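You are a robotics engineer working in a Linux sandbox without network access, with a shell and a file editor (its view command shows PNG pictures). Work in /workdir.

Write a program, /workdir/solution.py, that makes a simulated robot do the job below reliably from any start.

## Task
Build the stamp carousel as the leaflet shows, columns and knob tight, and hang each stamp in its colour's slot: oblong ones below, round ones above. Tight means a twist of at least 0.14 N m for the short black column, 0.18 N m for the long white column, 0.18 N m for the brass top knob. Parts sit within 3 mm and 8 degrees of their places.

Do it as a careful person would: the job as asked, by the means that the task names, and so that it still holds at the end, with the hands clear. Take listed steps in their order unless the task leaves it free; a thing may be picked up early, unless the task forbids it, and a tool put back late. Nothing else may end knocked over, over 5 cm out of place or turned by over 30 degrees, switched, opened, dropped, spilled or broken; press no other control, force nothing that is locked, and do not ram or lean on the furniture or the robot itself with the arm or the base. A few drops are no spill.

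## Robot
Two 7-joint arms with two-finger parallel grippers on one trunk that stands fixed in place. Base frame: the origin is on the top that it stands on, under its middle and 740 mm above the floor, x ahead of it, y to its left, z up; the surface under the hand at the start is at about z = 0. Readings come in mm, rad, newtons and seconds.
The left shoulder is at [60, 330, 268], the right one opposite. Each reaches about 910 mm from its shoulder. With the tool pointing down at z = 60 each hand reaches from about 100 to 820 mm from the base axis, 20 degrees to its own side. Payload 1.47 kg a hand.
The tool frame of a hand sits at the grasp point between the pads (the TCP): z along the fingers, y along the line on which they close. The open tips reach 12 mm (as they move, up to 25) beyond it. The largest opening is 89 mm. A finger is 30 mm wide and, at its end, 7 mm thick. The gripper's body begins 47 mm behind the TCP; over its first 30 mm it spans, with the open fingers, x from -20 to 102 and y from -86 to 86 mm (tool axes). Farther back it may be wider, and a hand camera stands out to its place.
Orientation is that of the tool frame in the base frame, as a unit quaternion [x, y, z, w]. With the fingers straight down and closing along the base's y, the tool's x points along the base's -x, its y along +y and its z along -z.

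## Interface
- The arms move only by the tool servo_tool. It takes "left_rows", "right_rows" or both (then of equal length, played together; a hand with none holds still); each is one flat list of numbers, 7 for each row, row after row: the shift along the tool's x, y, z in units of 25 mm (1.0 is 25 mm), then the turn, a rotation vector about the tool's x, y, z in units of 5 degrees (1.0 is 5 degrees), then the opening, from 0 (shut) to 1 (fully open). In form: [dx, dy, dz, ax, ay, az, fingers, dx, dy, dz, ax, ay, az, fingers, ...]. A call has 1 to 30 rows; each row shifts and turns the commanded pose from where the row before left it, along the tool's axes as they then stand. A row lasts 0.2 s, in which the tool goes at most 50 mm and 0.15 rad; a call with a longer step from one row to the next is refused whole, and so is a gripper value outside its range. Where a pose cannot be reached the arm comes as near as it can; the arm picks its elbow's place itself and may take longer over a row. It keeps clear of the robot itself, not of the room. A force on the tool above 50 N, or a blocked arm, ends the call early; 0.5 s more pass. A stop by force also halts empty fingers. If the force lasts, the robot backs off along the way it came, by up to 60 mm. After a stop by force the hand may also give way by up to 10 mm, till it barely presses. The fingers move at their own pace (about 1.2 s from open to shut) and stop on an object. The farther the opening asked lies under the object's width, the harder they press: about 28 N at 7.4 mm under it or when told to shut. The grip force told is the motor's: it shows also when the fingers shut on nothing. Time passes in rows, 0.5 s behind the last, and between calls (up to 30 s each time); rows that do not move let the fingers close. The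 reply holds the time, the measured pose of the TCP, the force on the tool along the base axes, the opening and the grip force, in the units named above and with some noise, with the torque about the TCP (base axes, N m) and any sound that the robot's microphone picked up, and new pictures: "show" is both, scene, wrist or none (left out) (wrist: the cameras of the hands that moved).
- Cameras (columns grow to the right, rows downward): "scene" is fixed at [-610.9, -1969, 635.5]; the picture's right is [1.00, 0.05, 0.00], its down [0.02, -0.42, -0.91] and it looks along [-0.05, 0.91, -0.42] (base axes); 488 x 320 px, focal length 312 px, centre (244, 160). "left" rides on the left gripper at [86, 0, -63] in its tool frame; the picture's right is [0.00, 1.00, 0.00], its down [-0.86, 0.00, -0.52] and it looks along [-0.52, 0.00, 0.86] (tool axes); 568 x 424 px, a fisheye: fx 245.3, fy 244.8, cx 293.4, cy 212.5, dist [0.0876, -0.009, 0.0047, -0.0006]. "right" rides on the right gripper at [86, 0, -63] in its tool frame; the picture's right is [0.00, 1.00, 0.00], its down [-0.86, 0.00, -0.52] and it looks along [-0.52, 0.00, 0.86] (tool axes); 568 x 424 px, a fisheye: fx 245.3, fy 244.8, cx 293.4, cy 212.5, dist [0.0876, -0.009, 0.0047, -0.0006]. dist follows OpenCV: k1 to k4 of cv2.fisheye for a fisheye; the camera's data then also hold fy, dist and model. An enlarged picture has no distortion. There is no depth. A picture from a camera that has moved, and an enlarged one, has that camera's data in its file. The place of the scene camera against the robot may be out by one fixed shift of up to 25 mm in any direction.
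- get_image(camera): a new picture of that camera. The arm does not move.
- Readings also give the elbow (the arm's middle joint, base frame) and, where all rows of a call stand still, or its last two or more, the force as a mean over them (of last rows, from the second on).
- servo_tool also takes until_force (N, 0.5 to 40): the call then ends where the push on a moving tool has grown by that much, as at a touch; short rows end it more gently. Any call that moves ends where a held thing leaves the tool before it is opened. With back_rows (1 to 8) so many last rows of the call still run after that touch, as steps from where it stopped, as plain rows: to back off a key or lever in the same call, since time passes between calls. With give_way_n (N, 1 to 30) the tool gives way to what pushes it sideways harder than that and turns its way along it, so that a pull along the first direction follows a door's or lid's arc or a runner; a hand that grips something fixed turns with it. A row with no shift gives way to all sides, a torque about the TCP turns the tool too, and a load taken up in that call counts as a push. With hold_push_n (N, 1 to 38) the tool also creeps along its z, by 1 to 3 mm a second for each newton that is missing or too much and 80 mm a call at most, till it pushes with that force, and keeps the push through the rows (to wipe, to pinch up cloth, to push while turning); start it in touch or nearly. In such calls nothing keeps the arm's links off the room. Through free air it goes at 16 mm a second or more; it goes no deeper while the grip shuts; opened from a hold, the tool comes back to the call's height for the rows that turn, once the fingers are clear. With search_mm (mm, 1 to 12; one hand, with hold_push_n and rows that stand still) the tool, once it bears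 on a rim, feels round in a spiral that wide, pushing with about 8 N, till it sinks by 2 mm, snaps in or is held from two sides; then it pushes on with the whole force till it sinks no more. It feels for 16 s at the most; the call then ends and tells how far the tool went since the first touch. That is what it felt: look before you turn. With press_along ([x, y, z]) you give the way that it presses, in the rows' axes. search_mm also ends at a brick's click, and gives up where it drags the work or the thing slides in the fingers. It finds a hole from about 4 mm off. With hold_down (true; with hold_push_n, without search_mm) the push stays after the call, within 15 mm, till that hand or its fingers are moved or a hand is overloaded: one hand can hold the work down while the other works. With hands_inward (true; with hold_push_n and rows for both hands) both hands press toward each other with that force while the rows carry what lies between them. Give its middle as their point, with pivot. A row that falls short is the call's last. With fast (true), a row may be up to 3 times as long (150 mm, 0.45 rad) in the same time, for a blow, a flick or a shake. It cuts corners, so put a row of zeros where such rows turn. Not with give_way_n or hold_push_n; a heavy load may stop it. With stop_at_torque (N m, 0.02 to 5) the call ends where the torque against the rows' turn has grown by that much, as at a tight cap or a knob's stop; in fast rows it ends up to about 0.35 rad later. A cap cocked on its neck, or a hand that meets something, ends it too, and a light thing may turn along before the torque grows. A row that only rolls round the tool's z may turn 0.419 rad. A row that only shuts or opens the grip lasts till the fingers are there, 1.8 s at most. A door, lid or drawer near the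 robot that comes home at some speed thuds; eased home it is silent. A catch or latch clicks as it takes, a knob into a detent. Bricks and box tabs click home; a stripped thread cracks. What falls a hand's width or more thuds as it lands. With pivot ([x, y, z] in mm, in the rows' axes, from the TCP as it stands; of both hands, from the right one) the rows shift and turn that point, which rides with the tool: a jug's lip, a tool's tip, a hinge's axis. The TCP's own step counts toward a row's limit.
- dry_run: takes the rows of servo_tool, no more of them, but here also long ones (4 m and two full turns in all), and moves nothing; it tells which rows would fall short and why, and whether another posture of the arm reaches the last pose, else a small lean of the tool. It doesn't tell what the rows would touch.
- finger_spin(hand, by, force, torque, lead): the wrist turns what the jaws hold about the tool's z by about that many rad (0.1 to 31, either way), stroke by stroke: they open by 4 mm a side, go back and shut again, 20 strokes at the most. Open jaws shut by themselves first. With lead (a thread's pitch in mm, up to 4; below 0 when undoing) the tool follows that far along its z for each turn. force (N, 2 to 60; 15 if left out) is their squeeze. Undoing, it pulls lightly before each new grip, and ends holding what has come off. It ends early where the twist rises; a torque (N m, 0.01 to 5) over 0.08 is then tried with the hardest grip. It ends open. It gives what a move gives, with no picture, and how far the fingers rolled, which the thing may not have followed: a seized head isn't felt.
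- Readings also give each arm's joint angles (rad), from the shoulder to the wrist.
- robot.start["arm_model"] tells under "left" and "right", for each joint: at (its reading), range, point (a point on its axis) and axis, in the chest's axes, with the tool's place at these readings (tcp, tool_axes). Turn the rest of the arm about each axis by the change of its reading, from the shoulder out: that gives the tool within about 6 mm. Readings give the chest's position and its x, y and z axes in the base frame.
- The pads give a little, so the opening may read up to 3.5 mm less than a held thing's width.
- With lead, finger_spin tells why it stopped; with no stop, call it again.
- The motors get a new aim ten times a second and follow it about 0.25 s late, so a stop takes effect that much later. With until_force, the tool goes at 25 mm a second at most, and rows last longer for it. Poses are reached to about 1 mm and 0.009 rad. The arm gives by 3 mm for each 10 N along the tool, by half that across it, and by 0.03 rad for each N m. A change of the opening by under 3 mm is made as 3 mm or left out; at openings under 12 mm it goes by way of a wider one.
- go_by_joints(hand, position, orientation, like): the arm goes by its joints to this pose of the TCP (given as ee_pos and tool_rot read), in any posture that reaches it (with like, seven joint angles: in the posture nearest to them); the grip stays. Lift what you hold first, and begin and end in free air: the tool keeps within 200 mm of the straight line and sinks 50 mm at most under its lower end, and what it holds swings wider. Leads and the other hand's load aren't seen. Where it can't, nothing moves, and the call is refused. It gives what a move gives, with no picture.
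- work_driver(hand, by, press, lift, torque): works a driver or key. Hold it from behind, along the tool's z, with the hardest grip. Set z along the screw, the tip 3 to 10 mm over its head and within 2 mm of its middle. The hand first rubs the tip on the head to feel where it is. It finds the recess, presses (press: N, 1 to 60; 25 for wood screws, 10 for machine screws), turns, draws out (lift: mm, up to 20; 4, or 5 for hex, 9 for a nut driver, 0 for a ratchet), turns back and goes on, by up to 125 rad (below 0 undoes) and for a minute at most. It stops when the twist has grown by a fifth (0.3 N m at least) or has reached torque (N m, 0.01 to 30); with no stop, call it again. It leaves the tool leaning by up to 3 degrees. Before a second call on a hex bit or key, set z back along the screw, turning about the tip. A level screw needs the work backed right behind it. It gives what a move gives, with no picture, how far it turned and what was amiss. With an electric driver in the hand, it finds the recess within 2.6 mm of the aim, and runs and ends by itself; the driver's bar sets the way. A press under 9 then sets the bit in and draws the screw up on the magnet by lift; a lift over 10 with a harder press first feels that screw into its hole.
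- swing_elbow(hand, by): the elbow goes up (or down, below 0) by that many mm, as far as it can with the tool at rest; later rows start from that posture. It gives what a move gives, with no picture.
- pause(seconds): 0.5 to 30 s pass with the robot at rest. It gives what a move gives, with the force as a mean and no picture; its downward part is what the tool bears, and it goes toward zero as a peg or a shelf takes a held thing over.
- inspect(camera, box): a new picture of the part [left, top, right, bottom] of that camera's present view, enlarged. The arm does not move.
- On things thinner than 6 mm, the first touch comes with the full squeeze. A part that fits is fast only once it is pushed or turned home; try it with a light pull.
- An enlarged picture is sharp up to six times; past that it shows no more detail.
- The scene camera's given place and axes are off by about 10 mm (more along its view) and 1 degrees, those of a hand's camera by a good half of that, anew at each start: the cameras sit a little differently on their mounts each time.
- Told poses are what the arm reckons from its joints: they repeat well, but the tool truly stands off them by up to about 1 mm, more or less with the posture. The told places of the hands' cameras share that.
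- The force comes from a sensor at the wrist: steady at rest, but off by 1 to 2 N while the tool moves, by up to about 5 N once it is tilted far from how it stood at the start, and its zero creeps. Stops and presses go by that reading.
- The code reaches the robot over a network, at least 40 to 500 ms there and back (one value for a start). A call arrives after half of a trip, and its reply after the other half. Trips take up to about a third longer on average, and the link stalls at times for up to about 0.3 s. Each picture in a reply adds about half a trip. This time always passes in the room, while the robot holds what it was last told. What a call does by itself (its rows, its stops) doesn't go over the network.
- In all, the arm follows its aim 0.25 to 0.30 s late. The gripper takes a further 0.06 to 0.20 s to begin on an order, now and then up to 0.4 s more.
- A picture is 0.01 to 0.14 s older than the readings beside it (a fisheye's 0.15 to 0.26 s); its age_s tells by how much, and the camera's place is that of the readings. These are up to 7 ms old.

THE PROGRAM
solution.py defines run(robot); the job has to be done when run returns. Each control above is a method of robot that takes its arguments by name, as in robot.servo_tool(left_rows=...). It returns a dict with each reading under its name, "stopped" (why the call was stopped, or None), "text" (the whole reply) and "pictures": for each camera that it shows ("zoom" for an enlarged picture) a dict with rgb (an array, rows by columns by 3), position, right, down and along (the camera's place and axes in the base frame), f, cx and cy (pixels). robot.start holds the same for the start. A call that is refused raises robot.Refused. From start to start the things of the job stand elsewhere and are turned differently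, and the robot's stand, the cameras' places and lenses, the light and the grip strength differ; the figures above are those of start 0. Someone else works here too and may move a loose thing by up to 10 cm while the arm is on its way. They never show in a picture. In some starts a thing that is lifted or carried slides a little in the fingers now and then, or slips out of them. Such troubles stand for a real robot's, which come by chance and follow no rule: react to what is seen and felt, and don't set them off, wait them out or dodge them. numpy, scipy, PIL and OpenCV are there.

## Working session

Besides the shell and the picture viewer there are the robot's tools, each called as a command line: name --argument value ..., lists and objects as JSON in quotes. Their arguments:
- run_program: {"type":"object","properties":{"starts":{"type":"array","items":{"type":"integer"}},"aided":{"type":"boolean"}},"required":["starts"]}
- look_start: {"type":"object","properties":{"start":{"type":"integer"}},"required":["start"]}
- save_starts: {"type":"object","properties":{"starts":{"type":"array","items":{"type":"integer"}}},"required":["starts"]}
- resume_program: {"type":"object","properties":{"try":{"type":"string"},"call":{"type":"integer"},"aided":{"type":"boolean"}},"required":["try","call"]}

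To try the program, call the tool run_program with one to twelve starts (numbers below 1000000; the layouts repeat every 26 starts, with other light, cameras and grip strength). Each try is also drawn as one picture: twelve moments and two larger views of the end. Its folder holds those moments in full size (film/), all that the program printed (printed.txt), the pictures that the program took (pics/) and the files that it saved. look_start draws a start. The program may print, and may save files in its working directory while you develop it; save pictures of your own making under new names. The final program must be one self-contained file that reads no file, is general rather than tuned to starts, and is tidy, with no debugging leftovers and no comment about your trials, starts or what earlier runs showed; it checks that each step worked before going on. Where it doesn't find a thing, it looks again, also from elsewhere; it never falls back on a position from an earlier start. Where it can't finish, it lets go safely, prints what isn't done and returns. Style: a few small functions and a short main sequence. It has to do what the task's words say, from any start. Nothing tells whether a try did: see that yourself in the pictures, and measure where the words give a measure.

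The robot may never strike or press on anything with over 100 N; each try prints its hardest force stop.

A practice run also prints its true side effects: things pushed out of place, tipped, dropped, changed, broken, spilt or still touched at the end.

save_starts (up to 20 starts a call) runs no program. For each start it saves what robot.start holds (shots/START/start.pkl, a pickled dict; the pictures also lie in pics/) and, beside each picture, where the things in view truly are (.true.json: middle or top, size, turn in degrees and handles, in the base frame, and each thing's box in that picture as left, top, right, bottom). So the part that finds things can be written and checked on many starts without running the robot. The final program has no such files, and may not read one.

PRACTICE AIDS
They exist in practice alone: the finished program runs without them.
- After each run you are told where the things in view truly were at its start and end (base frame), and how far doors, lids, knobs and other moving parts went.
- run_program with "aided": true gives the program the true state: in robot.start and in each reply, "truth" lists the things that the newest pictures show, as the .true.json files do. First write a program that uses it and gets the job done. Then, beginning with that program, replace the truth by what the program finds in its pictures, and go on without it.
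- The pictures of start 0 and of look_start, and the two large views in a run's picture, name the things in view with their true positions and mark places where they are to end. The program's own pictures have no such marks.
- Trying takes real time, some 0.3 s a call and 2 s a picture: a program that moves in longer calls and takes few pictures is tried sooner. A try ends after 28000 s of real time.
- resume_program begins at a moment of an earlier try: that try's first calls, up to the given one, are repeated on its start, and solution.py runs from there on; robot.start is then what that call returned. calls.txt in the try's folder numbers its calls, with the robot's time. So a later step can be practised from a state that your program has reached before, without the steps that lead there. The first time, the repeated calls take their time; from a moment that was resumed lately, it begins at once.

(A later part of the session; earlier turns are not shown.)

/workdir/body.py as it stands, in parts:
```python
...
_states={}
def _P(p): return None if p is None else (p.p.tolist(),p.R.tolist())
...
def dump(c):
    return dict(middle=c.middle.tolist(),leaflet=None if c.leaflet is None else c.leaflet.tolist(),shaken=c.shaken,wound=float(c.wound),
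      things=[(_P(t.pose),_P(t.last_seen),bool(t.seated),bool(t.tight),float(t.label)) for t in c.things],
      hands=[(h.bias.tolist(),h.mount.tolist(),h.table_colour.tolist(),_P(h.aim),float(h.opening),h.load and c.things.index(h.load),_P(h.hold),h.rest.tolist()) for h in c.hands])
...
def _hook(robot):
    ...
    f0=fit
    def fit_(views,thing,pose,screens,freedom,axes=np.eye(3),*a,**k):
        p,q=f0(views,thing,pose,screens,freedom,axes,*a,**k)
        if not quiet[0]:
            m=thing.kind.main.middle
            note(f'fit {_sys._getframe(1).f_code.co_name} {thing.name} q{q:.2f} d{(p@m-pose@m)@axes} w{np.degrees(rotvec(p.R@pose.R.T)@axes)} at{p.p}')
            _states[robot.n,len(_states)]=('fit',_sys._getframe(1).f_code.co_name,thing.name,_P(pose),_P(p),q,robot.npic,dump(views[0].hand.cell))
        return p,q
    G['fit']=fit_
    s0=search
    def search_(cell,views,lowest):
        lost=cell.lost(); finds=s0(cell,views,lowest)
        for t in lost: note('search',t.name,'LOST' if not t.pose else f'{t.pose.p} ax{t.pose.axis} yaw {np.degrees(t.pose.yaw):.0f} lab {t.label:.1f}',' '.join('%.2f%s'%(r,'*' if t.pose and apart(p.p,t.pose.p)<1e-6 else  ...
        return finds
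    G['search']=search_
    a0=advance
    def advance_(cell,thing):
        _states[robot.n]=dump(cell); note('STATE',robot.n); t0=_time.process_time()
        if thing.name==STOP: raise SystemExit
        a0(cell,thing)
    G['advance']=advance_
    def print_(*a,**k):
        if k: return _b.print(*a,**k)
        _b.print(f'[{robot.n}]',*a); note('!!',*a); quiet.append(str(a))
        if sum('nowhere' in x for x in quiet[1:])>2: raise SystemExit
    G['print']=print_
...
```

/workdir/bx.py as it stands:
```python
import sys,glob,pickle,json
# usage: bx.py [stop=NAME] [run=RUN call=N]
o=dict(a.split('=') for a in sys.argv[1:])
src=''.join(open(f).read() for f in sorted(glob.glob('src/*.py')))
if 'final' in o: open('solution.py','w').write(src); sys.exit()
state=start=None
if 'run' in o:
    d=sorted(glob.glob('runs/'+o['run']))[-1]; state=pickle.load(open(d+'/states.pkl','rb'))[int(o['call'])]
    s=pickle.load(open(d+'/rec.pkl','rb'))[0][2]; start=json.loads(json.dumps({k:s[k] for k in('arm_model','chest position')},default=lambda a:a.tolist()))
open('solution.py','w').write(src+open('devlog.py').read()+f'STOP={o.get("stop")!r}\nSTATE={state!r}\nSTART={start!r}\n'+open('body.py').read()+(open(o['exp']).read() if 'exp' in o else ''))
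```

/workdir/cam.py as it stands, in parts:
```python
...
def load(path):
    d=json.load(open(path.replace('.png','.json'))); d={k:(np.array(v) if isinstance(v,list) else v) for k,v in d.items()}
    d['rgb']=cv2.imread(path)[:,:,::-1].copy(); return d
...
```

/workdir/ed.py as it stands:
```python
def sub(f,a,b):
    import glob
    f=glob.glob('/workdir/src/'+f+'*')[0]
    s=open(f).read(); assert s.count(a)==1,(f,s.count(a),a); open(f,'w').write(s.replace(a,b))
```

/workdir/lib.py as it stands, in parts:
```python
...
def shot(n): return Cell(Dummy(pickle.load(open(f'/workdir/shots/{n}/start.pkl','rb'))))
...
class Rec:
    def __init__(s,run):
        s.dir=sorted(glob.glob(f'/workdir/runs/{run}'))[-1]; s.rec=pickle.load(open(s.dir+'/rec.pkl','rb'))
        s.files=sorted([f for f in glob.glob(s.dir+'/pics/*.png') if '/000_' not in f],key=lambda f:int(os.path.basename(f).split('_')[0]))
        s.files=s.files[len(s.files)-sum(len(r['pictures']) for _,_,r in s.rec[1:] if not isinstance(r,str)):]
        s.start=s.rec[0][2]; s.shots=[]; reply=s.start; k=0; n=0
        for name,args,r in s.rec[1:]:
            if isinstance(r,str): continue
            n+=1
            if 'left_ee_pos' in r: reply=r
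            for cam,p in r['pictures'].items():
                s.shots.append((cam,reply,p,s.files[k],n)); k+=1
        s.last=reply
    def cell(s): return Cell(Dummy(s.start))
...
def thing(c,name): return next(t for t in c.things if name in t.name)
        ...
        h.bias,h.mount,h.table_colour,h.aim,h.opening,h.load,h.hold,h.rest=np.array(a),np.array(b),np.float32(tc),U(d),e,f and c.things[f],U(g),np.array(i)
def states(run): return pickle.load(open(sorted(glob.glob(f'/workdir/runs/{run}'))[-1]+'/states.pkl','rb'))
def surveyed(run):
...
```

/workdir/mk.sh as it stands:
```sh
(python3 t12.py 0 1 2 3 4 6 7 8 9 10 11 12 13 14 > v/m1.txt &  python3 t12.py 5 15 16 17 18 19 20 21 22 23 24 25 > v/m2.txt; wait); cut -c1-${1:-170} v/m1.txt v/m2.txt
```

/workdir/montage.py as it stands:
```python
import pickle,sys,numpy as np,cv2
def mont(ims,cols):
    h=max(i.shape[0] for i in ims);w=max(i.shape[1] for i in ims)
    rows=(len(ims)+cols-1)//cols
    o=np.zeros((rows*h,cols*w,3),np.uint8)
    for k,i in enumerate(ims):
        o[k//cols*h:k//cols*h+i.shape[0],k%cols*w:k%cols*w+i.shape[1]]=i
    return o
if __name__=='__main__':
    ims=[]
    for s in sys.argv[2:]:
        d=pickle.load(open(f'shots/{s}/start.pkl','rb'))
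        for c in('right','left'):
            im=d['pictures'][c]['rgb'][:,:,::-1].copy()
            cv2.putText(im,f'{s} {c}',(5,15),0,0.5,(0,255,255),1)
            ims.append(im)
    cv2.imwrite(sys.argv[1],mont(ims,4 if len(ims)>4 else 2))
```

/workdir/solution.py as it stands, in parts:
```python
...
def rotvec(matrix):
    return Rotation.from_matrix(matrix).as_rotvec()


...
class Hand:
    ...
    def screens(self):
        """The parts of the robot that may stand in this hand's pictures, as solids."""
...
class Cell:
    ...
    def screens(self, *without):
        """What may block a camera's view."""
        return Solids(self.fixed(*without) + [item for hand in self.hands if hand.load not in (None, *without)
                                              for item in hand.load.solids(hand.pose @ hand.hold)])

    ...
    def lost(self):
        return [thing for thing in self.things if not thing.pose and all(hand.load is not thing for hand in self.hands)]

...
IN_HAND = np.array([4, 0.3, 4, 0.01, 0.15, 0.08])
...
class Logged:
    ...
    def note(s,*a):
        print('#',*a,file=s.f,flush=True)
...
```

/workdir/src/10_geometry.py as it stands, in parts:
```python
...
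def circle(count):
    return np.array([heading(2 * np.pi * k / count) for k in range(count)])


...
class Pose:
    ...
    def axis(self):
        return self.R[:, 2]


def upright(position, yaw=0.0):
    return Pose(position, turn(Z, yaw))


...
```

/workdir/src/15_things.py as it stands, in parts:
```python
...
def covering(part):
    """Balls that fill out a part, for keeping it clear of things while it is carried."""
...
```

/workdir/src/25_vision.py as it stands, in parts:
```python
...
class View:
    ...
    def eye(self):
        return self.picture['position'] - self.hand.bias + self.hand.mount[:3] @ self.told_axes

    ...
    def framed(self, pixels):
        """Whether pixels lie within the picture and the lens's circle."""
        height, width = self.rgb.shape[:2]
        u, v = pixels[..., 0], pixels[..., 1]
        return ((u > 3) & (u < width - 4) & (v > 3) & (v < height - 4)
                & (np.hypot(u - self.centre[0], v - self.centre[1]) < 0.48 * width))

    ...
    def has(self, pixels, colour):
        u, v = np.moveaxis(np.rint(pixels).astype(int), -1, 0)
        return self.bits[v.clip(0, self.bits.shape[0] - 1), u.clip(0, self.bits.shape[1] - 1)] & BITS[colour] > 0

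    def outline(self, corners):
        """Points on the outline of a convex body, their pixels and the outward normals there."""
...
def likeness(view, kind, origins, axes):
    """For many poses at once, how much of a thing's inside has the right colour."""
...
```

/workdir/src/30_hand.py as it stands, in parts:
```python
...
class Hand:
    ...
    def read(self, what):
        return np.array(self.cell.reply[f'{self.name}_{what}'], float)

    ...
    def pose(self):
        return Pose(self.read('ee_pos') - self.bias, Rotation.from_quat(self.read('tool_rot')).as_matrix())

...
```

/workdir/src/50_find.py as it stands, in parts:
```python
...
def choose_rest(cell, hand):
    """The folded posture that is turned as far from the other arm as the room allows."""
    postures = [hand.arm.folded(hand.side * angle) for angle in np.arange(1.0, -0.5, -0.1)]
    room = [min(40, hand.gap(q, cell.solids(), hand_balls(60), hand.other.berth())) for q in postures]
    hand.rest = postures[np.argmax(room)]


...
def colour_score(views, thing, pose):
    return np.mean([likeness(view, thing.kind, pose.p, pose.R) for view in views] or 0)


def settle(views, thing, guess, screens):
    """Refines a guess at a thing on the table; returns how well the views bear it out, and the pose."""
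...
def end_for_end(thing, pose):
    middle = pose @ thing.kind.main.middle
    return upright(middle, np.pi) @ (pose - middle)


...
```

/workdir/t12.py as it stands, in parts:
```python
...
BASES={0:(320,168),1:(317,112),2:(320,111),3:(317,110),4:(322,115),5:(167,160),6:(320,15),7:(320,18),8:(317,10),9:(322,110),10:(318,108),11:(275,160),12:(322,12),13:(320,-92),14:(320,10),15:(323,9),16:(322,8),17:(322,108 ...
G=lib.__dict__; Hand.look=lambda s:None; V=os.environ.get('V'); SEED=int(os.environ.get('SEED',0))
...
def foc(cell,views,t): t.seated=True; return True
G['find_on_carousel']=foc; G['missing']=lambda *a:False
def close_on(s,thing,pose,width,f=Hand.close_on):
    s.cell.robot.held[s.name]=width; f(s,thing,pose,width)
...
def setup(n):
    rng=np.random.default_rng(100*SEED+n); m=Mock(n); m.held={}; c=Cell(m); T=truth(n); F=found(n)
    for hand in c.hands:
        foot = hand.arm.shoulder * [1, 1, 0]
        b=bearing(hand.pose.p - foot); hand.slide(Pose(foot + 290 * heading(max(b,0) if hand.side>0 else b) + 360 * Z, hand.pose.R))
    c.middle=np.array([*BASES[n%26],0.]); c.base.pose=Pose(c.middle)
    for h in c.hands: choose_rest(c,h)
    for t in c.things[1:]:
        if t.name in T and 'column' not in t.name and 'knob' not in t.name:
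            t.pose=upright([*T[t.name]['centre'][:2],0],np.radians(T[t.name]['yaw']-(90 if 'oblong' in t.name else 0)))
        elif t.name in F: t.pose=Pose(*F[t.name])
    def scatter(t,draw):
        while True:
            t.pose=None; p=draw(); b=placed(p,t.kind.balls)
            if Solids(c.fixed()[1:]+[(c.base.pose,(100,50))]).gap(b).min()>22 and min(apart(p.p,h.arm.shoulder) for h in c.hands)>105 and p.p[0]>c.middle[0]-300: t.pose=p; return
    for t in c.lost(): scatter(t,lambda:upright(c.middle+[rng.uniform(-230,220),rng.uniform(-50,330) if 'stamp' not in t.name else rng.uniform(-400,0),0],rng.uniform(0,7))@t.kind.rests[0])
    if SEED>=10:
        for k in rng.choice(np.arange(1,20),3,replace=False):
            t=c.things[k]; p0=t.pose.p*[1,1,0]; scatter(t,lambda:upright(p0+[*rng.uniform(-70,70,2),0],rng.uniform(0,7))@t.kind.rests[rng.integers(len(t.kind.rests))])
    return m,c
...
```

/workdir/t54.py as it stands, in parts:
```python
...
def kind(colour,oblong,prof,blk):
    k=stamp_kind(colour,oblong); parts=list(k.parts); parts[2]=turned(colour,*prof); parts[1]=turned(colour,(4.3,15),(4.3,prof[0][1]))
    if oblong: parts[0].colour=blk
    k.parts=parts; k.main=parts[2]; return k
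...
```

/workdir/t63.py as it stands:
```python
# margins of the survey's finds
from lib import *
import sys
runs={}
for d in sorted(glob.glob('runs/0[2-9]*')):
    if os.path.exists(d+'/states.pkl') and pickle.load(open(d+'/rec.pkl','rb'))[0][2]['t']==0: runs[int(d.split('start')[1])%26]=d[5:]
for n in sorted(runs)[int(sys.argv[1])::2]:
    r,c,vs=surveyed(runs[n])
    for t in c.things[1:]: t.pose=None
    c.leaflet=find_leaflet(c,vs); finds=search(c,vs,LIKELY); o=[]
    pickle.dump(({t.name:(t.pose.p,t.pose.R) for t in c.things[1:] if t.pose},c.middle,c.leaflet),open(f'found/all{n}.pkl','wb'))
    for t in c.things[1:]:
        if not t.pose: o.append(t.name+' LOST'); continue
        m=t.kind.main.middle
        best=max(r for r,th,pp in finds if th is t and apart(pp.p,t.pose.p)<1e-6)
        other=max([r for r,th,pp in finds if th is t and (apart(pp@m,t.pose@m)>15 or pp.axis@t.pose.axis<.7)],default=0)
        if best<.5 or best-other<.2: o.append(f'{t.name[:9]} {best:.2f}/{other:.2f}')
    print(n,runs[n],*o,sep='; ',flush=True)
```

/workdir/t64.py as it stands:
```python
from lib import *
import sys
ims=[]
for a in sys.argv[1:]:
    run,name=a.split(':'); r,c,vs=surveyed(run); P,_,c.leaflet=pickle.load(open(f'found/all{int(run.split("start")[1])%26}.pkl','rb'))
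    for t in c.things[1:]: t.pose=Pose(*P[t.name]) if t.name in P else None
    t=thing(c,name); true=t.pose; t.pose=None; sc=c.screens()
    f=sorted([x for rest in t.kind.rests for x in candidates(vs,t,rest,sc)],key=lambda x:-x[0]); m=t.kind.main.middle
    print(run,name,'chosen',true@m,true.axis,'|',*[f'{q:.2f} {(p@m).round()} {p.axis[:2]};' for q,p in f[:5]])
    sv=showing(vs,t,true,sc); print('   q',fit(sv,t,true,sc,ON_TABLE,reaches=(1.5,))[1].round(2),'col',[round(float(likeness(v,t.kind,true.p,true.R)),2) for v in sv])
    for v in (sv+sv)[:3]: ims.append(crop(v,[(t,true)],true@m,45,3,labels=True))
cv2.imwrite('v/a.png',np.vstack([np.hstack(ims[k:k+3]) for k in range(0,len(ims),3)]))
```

View /workdir/v/a.png

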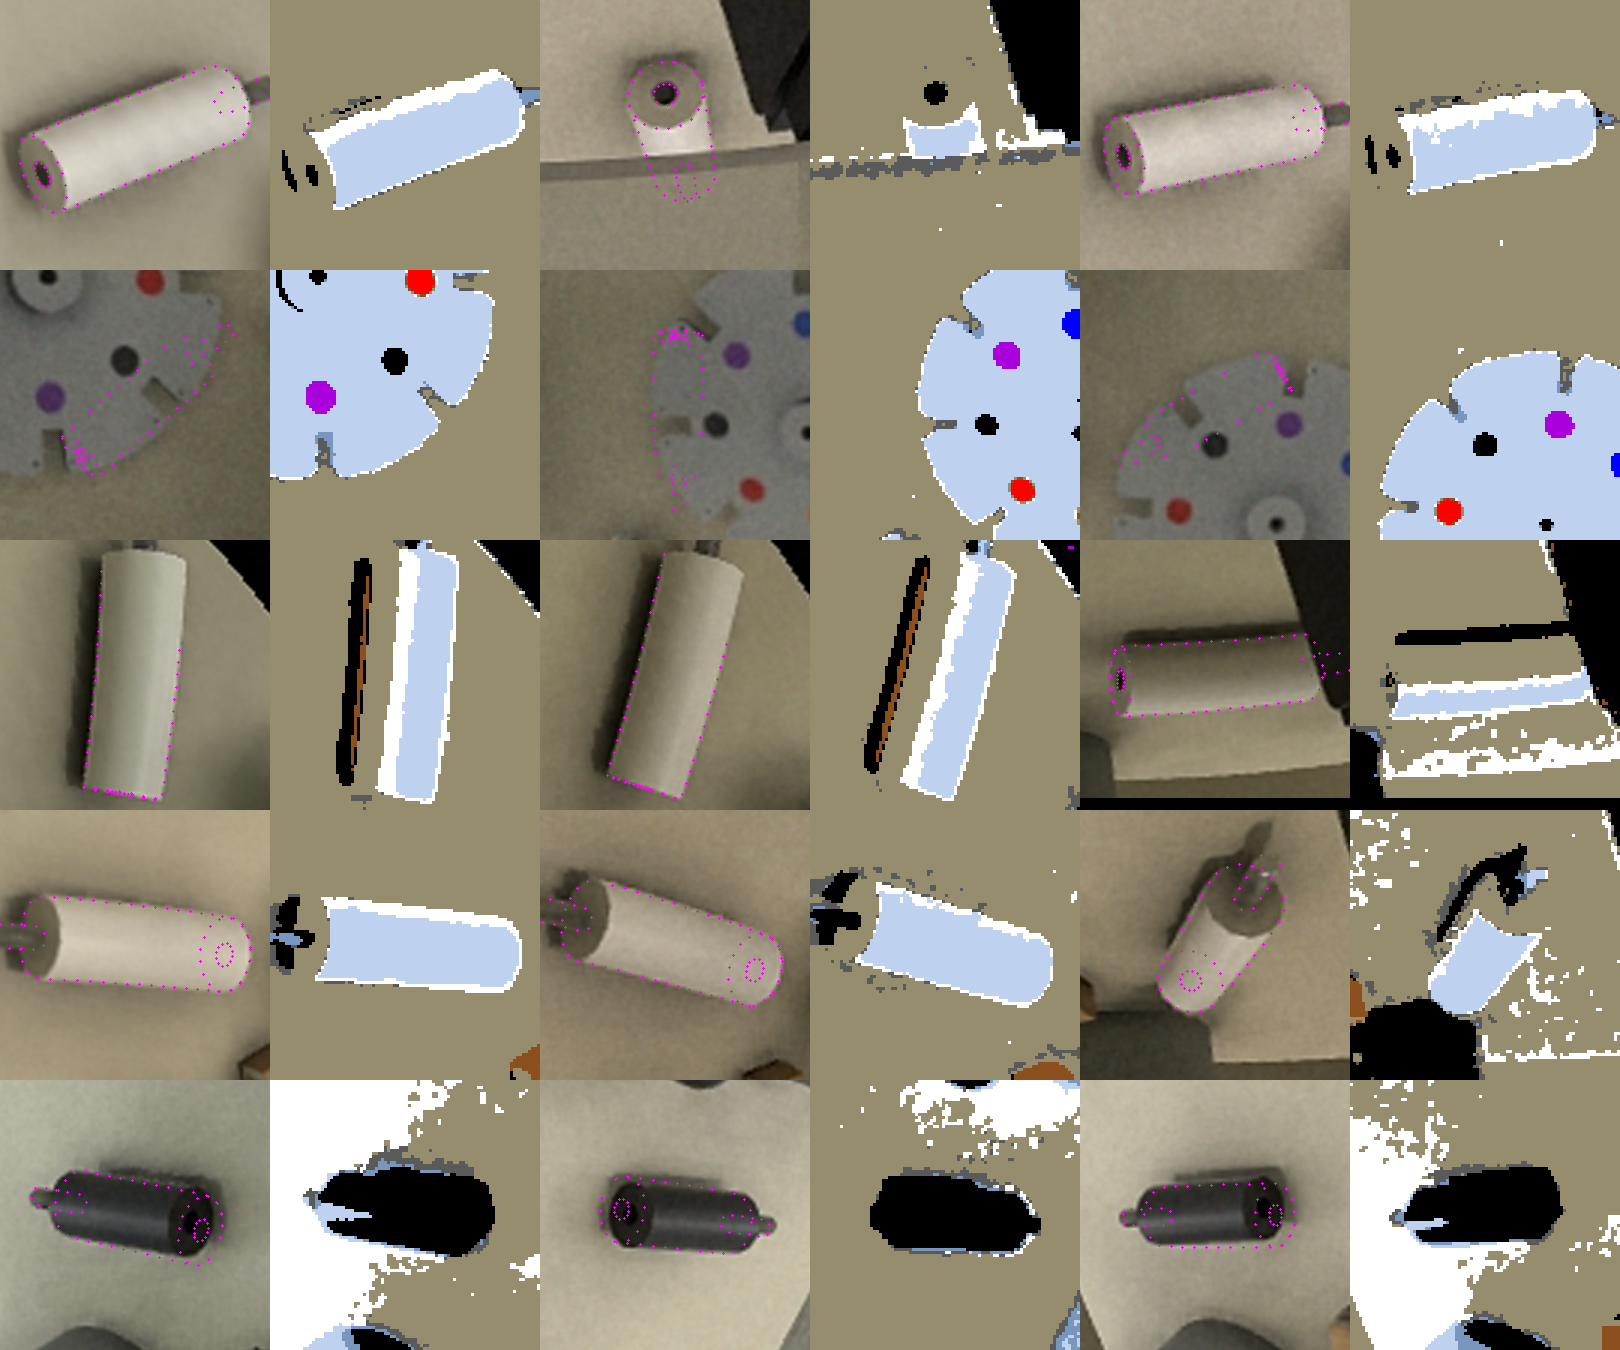

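```bash
cd /workdir && python3 - <<'EOF'
from ed import sub
sub('50','''def colour_score(views, thing, pose):
    return np.mean([likeness(view, thing.kind, pose.p, pose.R) for view in views] or 0)
''','''def colour_score(views, thing, pose):
    """How well the views bear out a thing's colours, and that its main colour ends at its outline."""
    main, scores = thing.kind.main, []
    for view in views:
        _, pixels, normals = view.outline(pose @ main.corners)
        around = pixels + 5 * normals
        spill = (view.has(around, main.colour) & ~view.has(around, 'table') & view.framed(around)).mean()
        scores.append(likeness(view, thing.kind, pose.p, pose.R) * min(1, 1.2 - spill))
    return np.mean(scores or 0)
''')
sub('25','''    order = np.argsort(outside - 2 * inside)
    spots = spots[order[((inside > 0.55) & (outside < 0.7))[order]][:150]]
''','''    order = np.argsort(outside - 2 * inside)
    order = order[((inside > 0.55) & (outside < 0.7))[order]][:150]
    spots, spill = spots[order], (outside[order, None] - 0.25).clip(0)
''')
sub('25','''likeness(view, kind, origins, axes), []''','''likeness(view, kind, origins, axes) - spill / 2, []''')
sub('50','''if scores[k] > 0.55 and''','''if scores[k] > 0.45 and''')
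EOF
(python3 t63.py 0 > v/o0.txt 2>&1 &  python3 t63.py 1 > v/o1.txt 2>&1; wait); sort -n v/o0.txt v/o1.txt
```

```text
0; 034_start26
2; 040_start28; long whit 0.61/0.42; white rou 0.50/0.22
3; 040_start29; green rou 0.64/0.52
4; 040_start30; green obl 0.55/0.37; small dis 0.49/0.19
5; 034_start31; long whit 0.68/0.50; blue oblo 0.42/0.34
6; 029_start32; long whit 0.74/0.59
7; 026_start33; white rou 0.49/0.16
8; 033_start34; white rou 0.50/0.20
9; 033_start35; long whit 0.58/0.47; blue roun 0.53/0.48
10; 034_start36; long whit 0.44/0.31; black obl 0.50/0.31
11; 034_start37; short bla 0.48/0.44; black obl 0.55/0.36; white rou 0.47/0.25
12; 040_start38; white rou 0.50/0.16; green rou 0.64/0.46; yellow ro 0.64/0.48
13; 034_start39; short bla 0.45/0.33; teal oblo 0.40/0.00
14; 040_start40; short bla 0.70/0.51; long whit 0.50/0.31
15; 040_start41
16; 041_start42; long whit 0.49/0.30; teal oblo 0.46/0.18
17; 041_start43; long whit 0.44/0.24; small dis 0.49/0.10
18; 041_start44; short bla 0.59/0.42; long whit 0.38/0.26; white rou 0.46/0.18
19; 041_start45; red oblon 0.47/0.33
20; 041_start46; red round 0.63/0.47; white rou 0.44/0.09
21; 034_start47; long whit 0.44/0.24; black round stamp LOST
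22; 041_start48; yellow ob 0.53/0.34; white rou 0.44/0.20; blue roun 0.67/0.47
23; 041_start49; long whit 0.48/0.30; yellow ob 0.53/0.34; white rou 0.43/0.23
24; 041_start50; white rou 0.44/0.14
25; 041_start51; long whit 0.54/0.37
```

```bash
cd /workdir && cat > t65.py <<'EOF'
# compares the offline finds with the truth in the recordings
from lib import *
import sys
runs={}
for d in sorted(glob.glob('runs/0[2-9]*')):
    if os.path.exists(d+'/states.pkl') and pickle.load(open(d+'/rec.pkl','rb'))[0][2]['t']==0: runs[int(d.split('start')[1])%26]=d[5:]
c=shot(0)
for n,run in sorted(runs.items()):
    T={}
    for name,args,rep in pickle.load(open(f'runs/{run}/rec.pkl','rb'))[:62]:
        if isinstance(rep,str): continue
        t=rep.get('truth'); t=t['things'] if isinstance(t,dict) else t or []
        for q in t: T.setdefault(q['name'].replace('slotted ','').replace('top ',''),q)
    P=pickle.load(open(f'found/all{n}.pkl','rb'))[0]; o=[]
    for t in c.things[1:]:
        if t.name in T:
            e=np.linalg.norm((Pose(*P[t.name])@[0,0,t.kind.height/2]-T[t.name]['centre'])[:2]) if t.name in P else 999
            if e>4: o.append(f'{t.name} {e:.0f} true {T[t.name]["centre"]}')
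    if o or len(T)<15: print(n,run,len(T),o)
EOF
python3 t65.py
```

```text
4 040_start30 16 ['small disc 4 true [589.0, 523.0, 8.0]']
7 026_start33 0 []
13 034_start39 17 ['short black column 5 true [159.0, -180.0, 13.0]']
21 034_start47 16 ['black round stamp 999 true [70.0, 49.0, 33.0]']
```

```bash
cd /workdir && python3 - <<'EOF'
import pickle,numpy as np
P,m,l=pickle.load(open('found/all21.pkl','rb')); P['black round stamp']=(np.array([70.,49,0]),np.eye(3)); pickle.dump((P,m,l),open('found/all21.pkl','wb'))
EOF
python3 t64.py 041_start44:"long w" 034_start47:"black r" 034_start39:"short b" 034_start36:"long w" 041_start43:"long w" 034_start39:"teal"
```

```text
041_start44 long w chosen [236.6 305.4  12.6] [-0.1 -1.   0. ] | 0.57 [237. 305.  13.] [-0.1 -1. ]; 0.57 [237. 305.  13.] [-0.1 -1. ]; 0.39 [237. 305.  13.] [0.1 1. ]; 0.33 [237. 305.  13.] [0.1 1. ]; 0.30 [233. 278.  37.] [0. 0.];
   q 0.6 col [0.99, 0.96, 0.94, 0.88]
034_start47 black r chosen [70.  49.  52.5] [0. 0. 1.] | 0.31 [58.  8. 11.] [-0.4 -0.9]; 0.30 [71. 48. 52.] [0. 0.]; 0.28 [33. 44. 11.] [-1.  -0.1]; 0.26 [57. -0. 11.] [-0.2 -1. ]; 0.26 [56.  9. 11.] [-0.4 -0.9];
   q 0.63 col [0.82, 0.71, 0.94, 0.92]
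034_start39 short b chosen [ 157.1 -193.2   12.6] [0.5 0.8 0. ] | 0.45 [ 157. -193.   13.] [0.5 0.8]; 0.33 [ 157. -193.   13.] [-0.5 -0.9]; 0.33 [ 722. -283.   13.] [0.4 0.9]; 0.29 [ 161. -183.   13.] [0.3 0.9]; 0.29 [ 163. -182.   13.] [-0.3 -1. ];
   q 0.5 col [0.95, 0.94, 1.0, 0.99]
034_start36 long w chosen [332.2 -17.   12.6] [ 1.  -0.2  0. ] | 0.44 [332. -17.  13.] [ 1.  -0.2]; 0.31 [360. -25.  13.] [-1.   0.3]; 0.29 [335. -23.  13.] [ 1. -0.]; 0.29 [362. -22.  13.] [-1.   0.1]; 0.29 [340. -18.  13.] [-1.   0.2];
   q 0.47 col [1.0, 0.96, 0.88, 0.9]
041_start43 long w chosen [292.8 -54.8  12.6] [-0.5  0.8  0. ] | 0.44 [293. -55.  13.] [-0.5  0.8]; 0.25 [301. -65.  13.] [-0.6  0.8]; 0.23 [286. -44.  13.] [ 0.4 -0.9]; 0.23 [311. -81.  13.] [-0.6  0.8]; 0.22 [293. -54.  13.] [ 0.5 -0.9];
   q 0.51 col [0.87, 0.94, 0.79, 0.68]
034_start39 teal chosen [ 271.7 -399.4   52.5] [0. 0. 1.] | 0.40 [ 272. -399.   52.] [0. 0.];
   q 0.54 col [0.77, 0.79, 0.77, 0.7]
```

View /workdir/v/a.png

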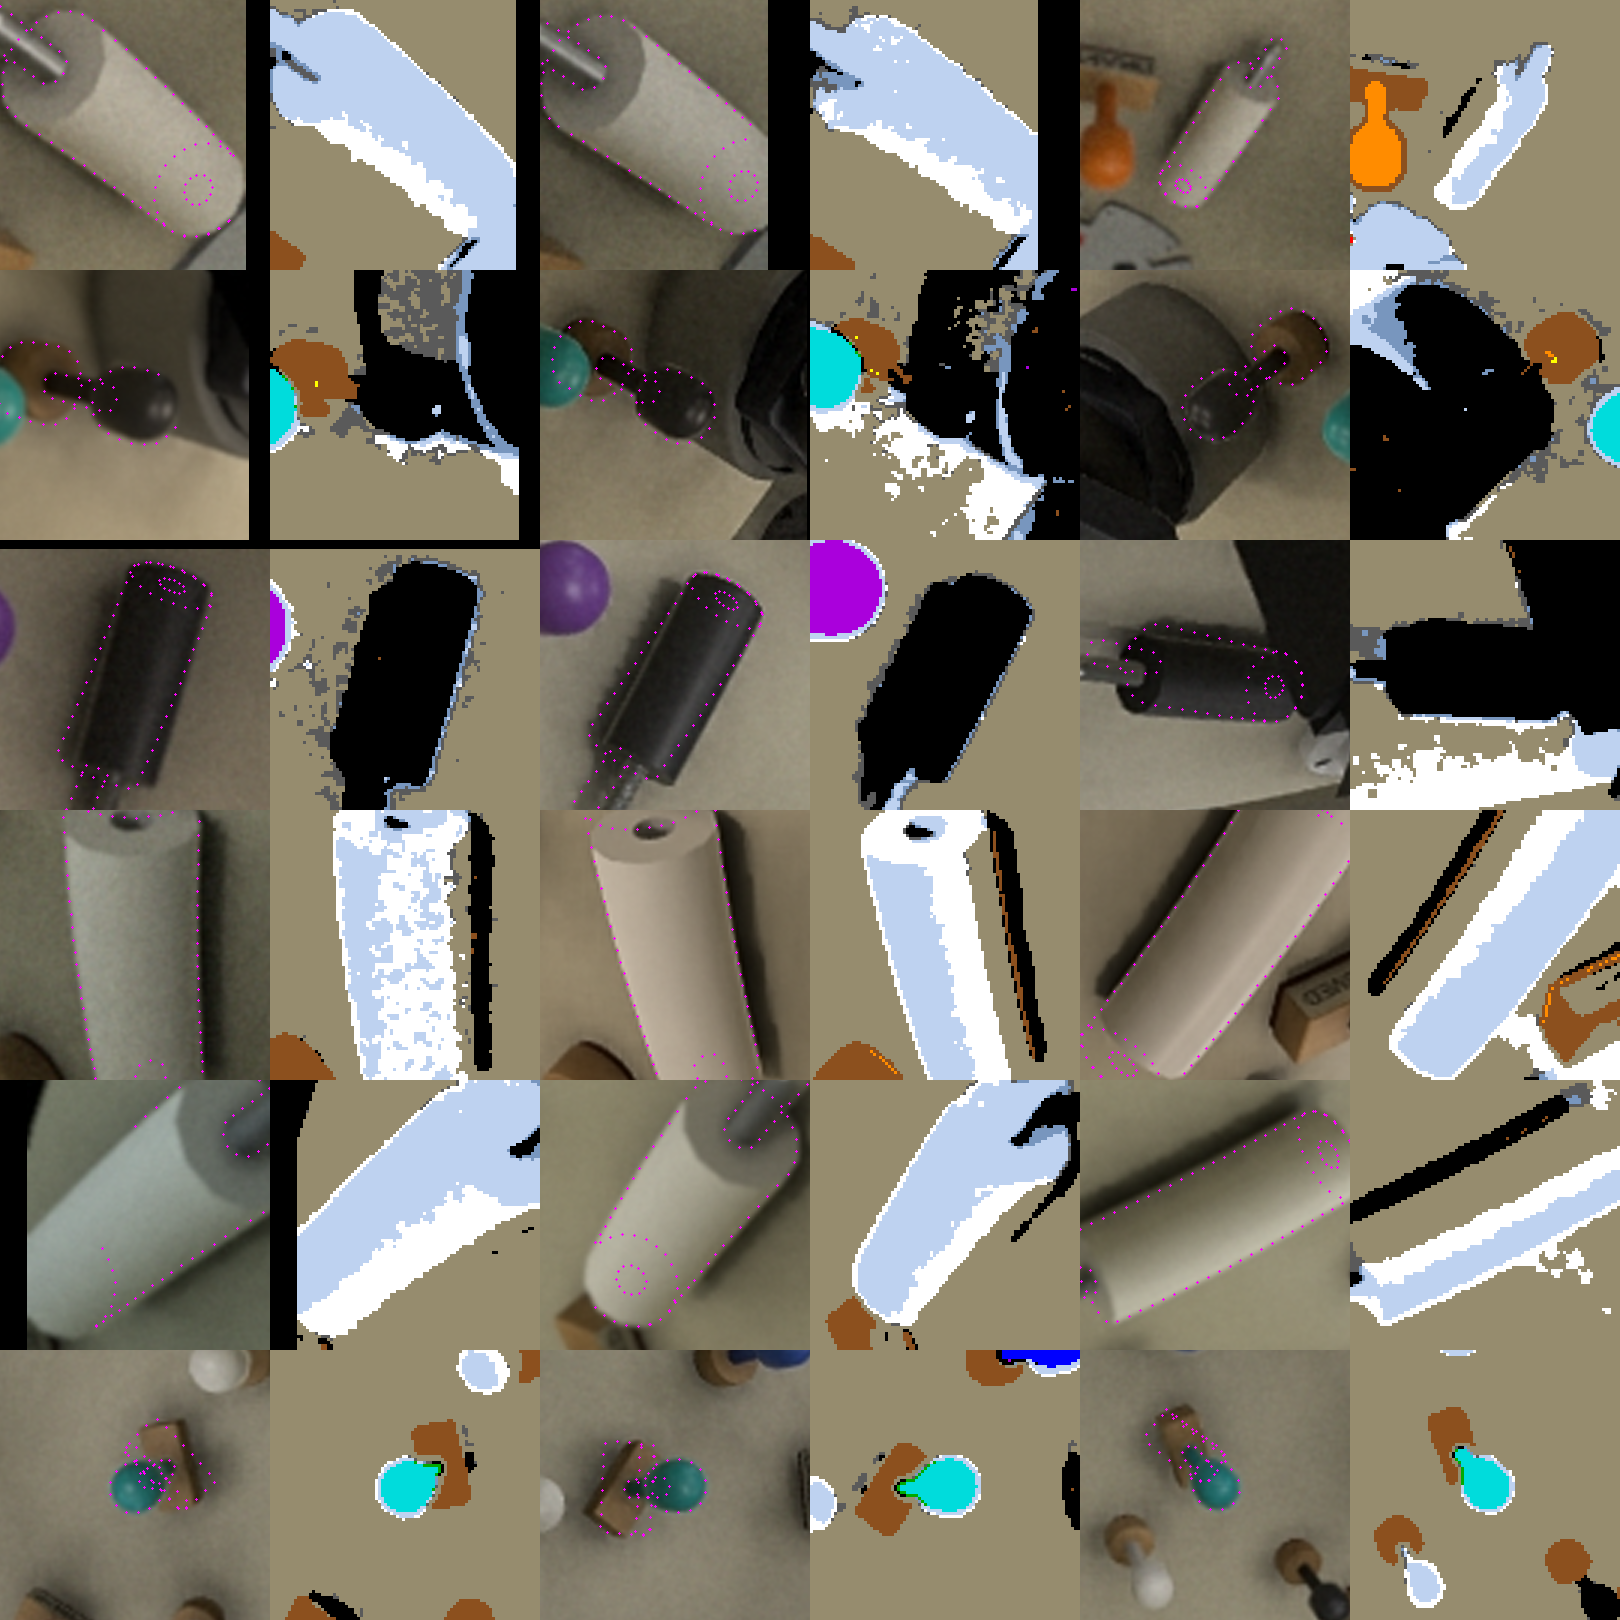

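```bash
cd /workdir && python3 - <<'EOF'
from ed import sub
sub('50','''    """How well the views bear out a thing's colours, and that its main colour ends at its outline."""
    main, scores = thing.kind.main, []
    for view in views:
        _, pixels, normals = view.outline(pose @ main.corners)
        around = pixels + 5 * normals
        spill = (view.has(around, main.colour) & ~view.has(around, 'table') & view.framed(around)).mean()
        scores.append(likeness(view, thing.kind, pose.p, pose.R) * min(1, 1.2 - spill))
    return np.mean(scores or 0)
''','''    """How well the views bear out a thing's colours. White, which many things are, has to end at its outline."""
    main, scores = thing.kind.main, [likeness(view, thing.kind, pose.p, pose.R) for view in views]
    for k, view in enumerate(views if main.colour == 'white' else ()):
        _, pixels, normals = view.outline(pose @ main.corners)
        around = pixels + 5 * normals
        scores[k] *= min(1, 1.2 - (view.has(around, 'grey') & view.framed(around)).mean())
    return np.mean(scores or 0)
''')
sub('50','''def end_for_end(thing, pose):
    middle = pose @ thing.kind.main.middle
    return upright(middle, np.pi) @ (pose - middle)
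''','''def spun(thing, pose, angle):
    middle = pose @ thing.kind.main.middle
    return upright(middle, angle) @ (pose - middle)


def best_of(finds):
    return max(finds, key=lambda find: find[0])
''')
sub('50','''    return finds + [settle(views, thing, end_for_end(thing, pose), screens)
                    for rating, pose in finds if rating > 0.25 and pose.axis[2] < 0.9]
''','''    finds += [settle(views, thing, spun(thing, pose, np.pi), screens)
              for rating, pose in finds if rating > 0.25 and pose.axis[2] < 0.9]
    if finds and 0.2 < best_of(finds)[0] < 0.62:
        pose = best_of(finds)[1]
        nearby = [pose + 7 * way for way in circle(6)] + [spun(thing, pose, angle) for angle in (0.3, -0.3)]
        finds += [settle(views, thing, guess, screens) for guess in nearby]
    return finds
''')
sub('50','''        for rating, thing, pose in sorted(finds, key=lambda find: -find[0]):''','''        for rating, thing, pose in sorted(finds, key=lambda find: -find[0] - 0.1 * find[1].kind.rests_as_usual(find[2])):''')
sub('15','''        self.balls = np.vstack([covering(part) for part in parts])
''','''        self.balls = np.vstack([covering(part) for part in parts])

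    def rests_as_usual(self, pose):
        return abs(pose.axis[2] - self.rests[0].axis[2]) < 0.3
''')
sub('50','''        best = max(best, (quality, pose), key=lambda find: find[0])''','''        best = best_of([best, (quality, pose)])''')
sub('50','''    rating, pose = max(finds, key=lambda find: find[0])''','''    rating, pose = best_of(finds)''')
sub('50','''    quality, pose = max(finds, key=lambda find: find[0])''','''    quality, pose = best_of(finds)''')
EOF
time (python3 t63.py 0 > v/o0.txt 2>&1 &  python3 t63.py 1 > v/o1.txt 2>&1; wait); sort -n v/o0.txt v/o1.txt; python3 t65.py
```

```text
0; 034_start26
2; 040_start28; long whit 0.61/0.42
3; 040_start29; green rou 0.64/0.52
4; 040_start30; green obl 0.55/0.37; small dis 0.49/0.21
5; 034_start31; long whit 0.67/0.49; blue oblo 0.43/0.34
6; 029_start32; long whit 0.74/0.59
7; 026_start33; white rou 0.49/0.13
8; 033_start34; white rou 0.50/0.20
9; 033_start35; long whit 0.60/0.47; blue roun 0.56/0.48
10; 034_start36
11; 034_start37; black obl 0.60/0.41; white rou 0.42/0.26
12; 040_start38; white rou 0.50/0.16; green rou 0.64/0.46; yellow ro 0.64/0.48
13; 034_start39
14; 040_start40; short bla 0.70/0.51; long whit 0.50/0.30
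15; 040_start41
16; 041_start42; teal oblo 0.47/0.18
17; 041_start43; small dis 0.49/0.16
18; 041_start44; short bla 0.59/0.42; long whit 0.39/0.26; white rou 0.46/0.19
19; 041_start45; red oblon 0.48/0.33
20; 041_start46; red round 0.63/0.47; white rou 0.46/0.09
21; 034_start47; black rou 0.53/0.47
22; 041_start48; yellow ob 0.53/0.34; white rou 0.46/0.41; blue roun 0.67/0.47
23; 041_start49; long whit 0.48/0.30; white rou 0.46/0.23
24; 041_start50; white rou 0.44/0.14
25; 041_start51; long whit 0.55/0.37
4 040_start30 16 ['small disc 4 true [589.0, 523.0, 8.0]']
7 026_start33 0 []
real	6m43.331s
user	12m38.276s
sys	0m3.945s
```

```bash
cd /workdir && python3 - <<'EOF'
s=open('t12.py').read()
s=s.replace("""    c.middle=np.array([*BASES[n%26],0.]); c.base.pose=Pose(c.middle)
    for h in c.hands: choose_rest(c,h)
    for t in c.things[1:]:
        if t.name in T""","""    A=pickle.load(open(f'/workdir/found/all{n}.pkl','rb')) if os.path.exists(f'/workdir/found/all{n}.pkl') else ({},np.array([*BASES[n%26],0.]),np.array([*BASES[n%26],0.])+[219,-20,0])
    c.middle=A[1]; c.base.pose=Pose(c.middle)
    for h in c.hands: choose_rest(c,h)
    c.leaflet=A[2]
    for t in c.things[1:]:
        t.label=2
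        if t.name in A[0]: t.pose=Pose(*A[0][t.name])
        elif t.name in T""")
s=s.replace("G['find_on_carousel']=foc;","G['lose']=lambda t:None; G['find_on_carousel']=foc;")
open('t12.py','w').write(s)
EOF
time sh mk.sh 200
```

```text
Traceback (most recent call last):
  File "/workdir/t12.py", line 62, in <module>
    attempt(c,make_room); c.shaken=False; build(c); attempt(c,leave)
                                          ~~~~~^^^
  File "<string>", line 1805, in build
  File "<string>", line 1805, in <genexpr>
  File "<string>", line 1798, in see_to
  File "<string>", line 1784, in attempt
  File "<string>", line 1767, in advance
  File "/workdir/t12.py", line 25, in g
    def g(*a): LOG.append(text(*a)); V and print(LOG[-1]); return f(*a)
                                                                  ~^^^^
  File "<string>", line 1591, in hand_over
TypeError: close_on() got an unexpected keyword argument 'excess'
Traceback (most recent call last):
  File "/workdir/t12.py", line 62, in <module>
    attempt(c,make_room); c.shaken=False; build(c); attempt(c,leave)
                                          ~~~~~^^^
  File "<string>", line 1805, in build
  File "<string>", line 1805, in <genexpr>
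  File "<string>", line 1798, in see_to
  File "<string>", line 1784, in attempt
  File "<string>", line 1767, in advance
  File "/workdir/t12.py", line 25, in g
    def g(*a): LOG.append(text(*a)); V and print(LOG[-1]); return f(*a)
                                                                  ~^^^^
  File "<string>", line 1591, in hand_over
TypeError: close_on() got an unexpected keyword argument 'excess'

real	0m7.522s
user	0m8.329s
sys	0m0.083s
```

```bash
cd /workdir && sed -i 's/def close_on(s,thing,pose,width,f=Hand.close_on):/def close_on(s,thing,pose,width,excess=3,f=Hand.close_on):/' t12.py && time sh mk.sh 200
```

```text
0 OK  98 474 22s Lshbl/l11/p6 Lgrob DOWN Lladi/l15/p6 Rgrro/l15/p6 Lyero/l36/p6 DOWN
1 OK  97 499 48s Lshbl/p6 Lorob DOWN Rrero DOWN Rpuob/l27/p6 DOWN Lbrkn/l27/p6 DOWN Rgrro/l15/p6 Lblro/l15/p6 Rblro/l15/p6
2 OK  98 538 31s Rshbl/l11 DOWN Lblob DOWN Lbrkn DOWN Lblro DOWN Llowh DOWN Rwhro/l27/p6 Rblro/l27/p6
3 OK  86 458 22s Lshbl/l11/p6 Lbrkn DOWN Ryero DOWN Lladi/l15/p6 Ryeob/p6
4 OK  96 497 24s Lyeob DOWN Lblro DOWN Lblob DOWN Rreob DOWN Lladi/l15/p6 Rgrob/l36/p6 Rgrro/l15/p6
6 OK  83 443 15s Rlowh DOWN Rreob DOWN Rblro/l27/p6
7 OK  82 423 15s Lladi/l15/p6 Llowh/l11 Rblob/l15/p6 Rwhro/l15/p6 Rblro/l27/p6
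8 OK  98 463 23s Lladi/l15/p6 Rlowh/l11/p6 DOWN Ryeob/l15/p6 Rblob/l27/p6 Rrero/l27/p6 Rblro/l27/p6
9 OK  85 445 20s Lshbl/l11 Lgrro DOWN Lladi/l15/p6 Rlowh/p6 Lyero/p6
10 OK  93 493 32s Lteob DOWN Lgrob DOWN Lorob DOWN Rlowh DOWN Lbrkn/l15/p6 DOWN
11 OK  102 518 69s Lshbl/l11 Lorob DOWN Rblob/p6 DOWN Lyeob DOWN Lladi/l15/p6 Llowh/l11 Lblob/l15/p6 Lpuob/l36/p6 DOWN Rpuob/l15/p6 Rwhro/l27/p6
12 OK  83 445 15s Rblob DOWN Lladi/l15/p6 Llowh/l11 Lpuob/p6 Rwhro/l15/p6
13 OK  96 466 32s Lshbl/l11 DOWN Rbrkn DOWN Rreob/l15/p6 Rteob/l27/p6 Rgrro/l15/p6
14 OK  90 487 18s Lshbl/l11 DOWN Lgrob DOWN Ryeob DOWN Lladi/l15/p6 Rreob/l27/p6 Rblob/l27/p6 Lwhro/p6
5 OK  113 596 68s Rshbl/p6 DOWN Lrero DOWN Lteob DOWN Lladi/l15/p6 Llowh/l11/p6 DOWN Rreob/l36/p6 DOWN Lyeob/p6 Rgrob/l15/p6 Lteob/l15/p6
15 OK  77 422 18s Ryero DOWN Lladi/l15/p6 Rpuob/l27/p6 Rwhro/l27/p6 Rblro/l27/p6
16 OK  84 449 19s Lshbl DOWN Lshbl/l11 Rblro DOWN Lladi/l15/p6 Rlowh/l11/p6 Rorob/l27/p6 Rgrob/l15/p6 Rwhro/l15/p6
17 OK  85 437 19s Lteob DOWN Lwhro DOWN Ryeob/p6 Rblob/l27/p6 Rblro/l27/p6
18 OK  91 464 19s Lshbl/l11 Lorob DOWN Lbrkn/l15/p6 DOWN Lpuob DOWN Rlowh/l11 Ryero/l15/p6
19 OK  85 453 16s Rbrkn DOWN Rblob DOWN Llowh/l11 Ryeob/l15/p6 Lgrro/p6
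20 OK  85 445 19s Lshbl/l11 Rbrkn DOWN Rblro DOWN Llowh/l19/p6 Ryeob/l27/p6 Rgrob/l15/p6
21 OK  93 473 30s Lshbl/l36/p6 Lblob DOWN Lladi/l15/p6 Llowh/l11 Rorob/l27/p6 Rgrob/l27/p6 DOWN Lblob/l27/p6 Rpuob/l15/p6 Lbrkn/p6
22 OK  86 449 16s Rorob DOWN Lladi/l15/p6 Ryeob/l15/p6 Rpuob/l15/p6 Rgrro/l27/p6
23 OK  91 457 18s Rbrkn DOWN Lladi/l15/p6 Llowh/l11 Rgrob/l27/p6 Rwhro/l27/p6
24 OK  98 479 27s Rbrkn DOWN Rrero DOWN Rladi/p6 Rlowh DOWN Llowh/l11 Rblob/l15/p6 Rwhro/l15/p6
25 OK  90 457 24s Rgrob DOWN Rblro DOWN Rreob/p6 Lorob/l27/p6
real	6m27.879s
user	11m16.862s
sys	0m0.226s
```

```bash
cd /workdir && python3 - <<'EOF'
s=open('body.py').read()
s=s.replace("    G['fit']=fit_\n","""    G['fit']=fit_
    h0=check_hold
    def check_hold_(cell,view,hand):
        a=hand.hold; d=dump(cell); quiet[0]+=1
        try: h0(cell,view,hand)
        finally: quiet[0]-=1
        b=hand.hold; t=hand.load; m=t.kind.main.middle; q=f0([view],t,hand.pose@b,cell.screens(t),IN_HAND,hand.pose.R,(1.5,))[1]
        note(f'fit check_hold {t.name} q{q:.2f} d{b@m-a@m} w{np.degrees(rotvec(b.R@a.R.T))} at{(hand.pose@b).p}')
        _states[robot.n,len(_states)]=('fit','check_hold',t.name,_P(hand.pose@a),_P(hand.pose@b),q,robot.npic,d)
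    G['check_hold']=check_hold_
""")
s=s.replace("        lost=cell.lost(); finds=s0(cell,views,lowest)\n","        lost=cell.lost(); finds=s0(cell,views,lowest); len(lost)>5 and note('leaflet',cell.leaflet is not None and cell.leaflet-cell.middle)\n")
open('body.py','w').write(s)
EOF
python3 bx.py && python3 -c "import ast;ast.parse(open('/workdir/solution.py').read())"
```

```text
(no output)
```

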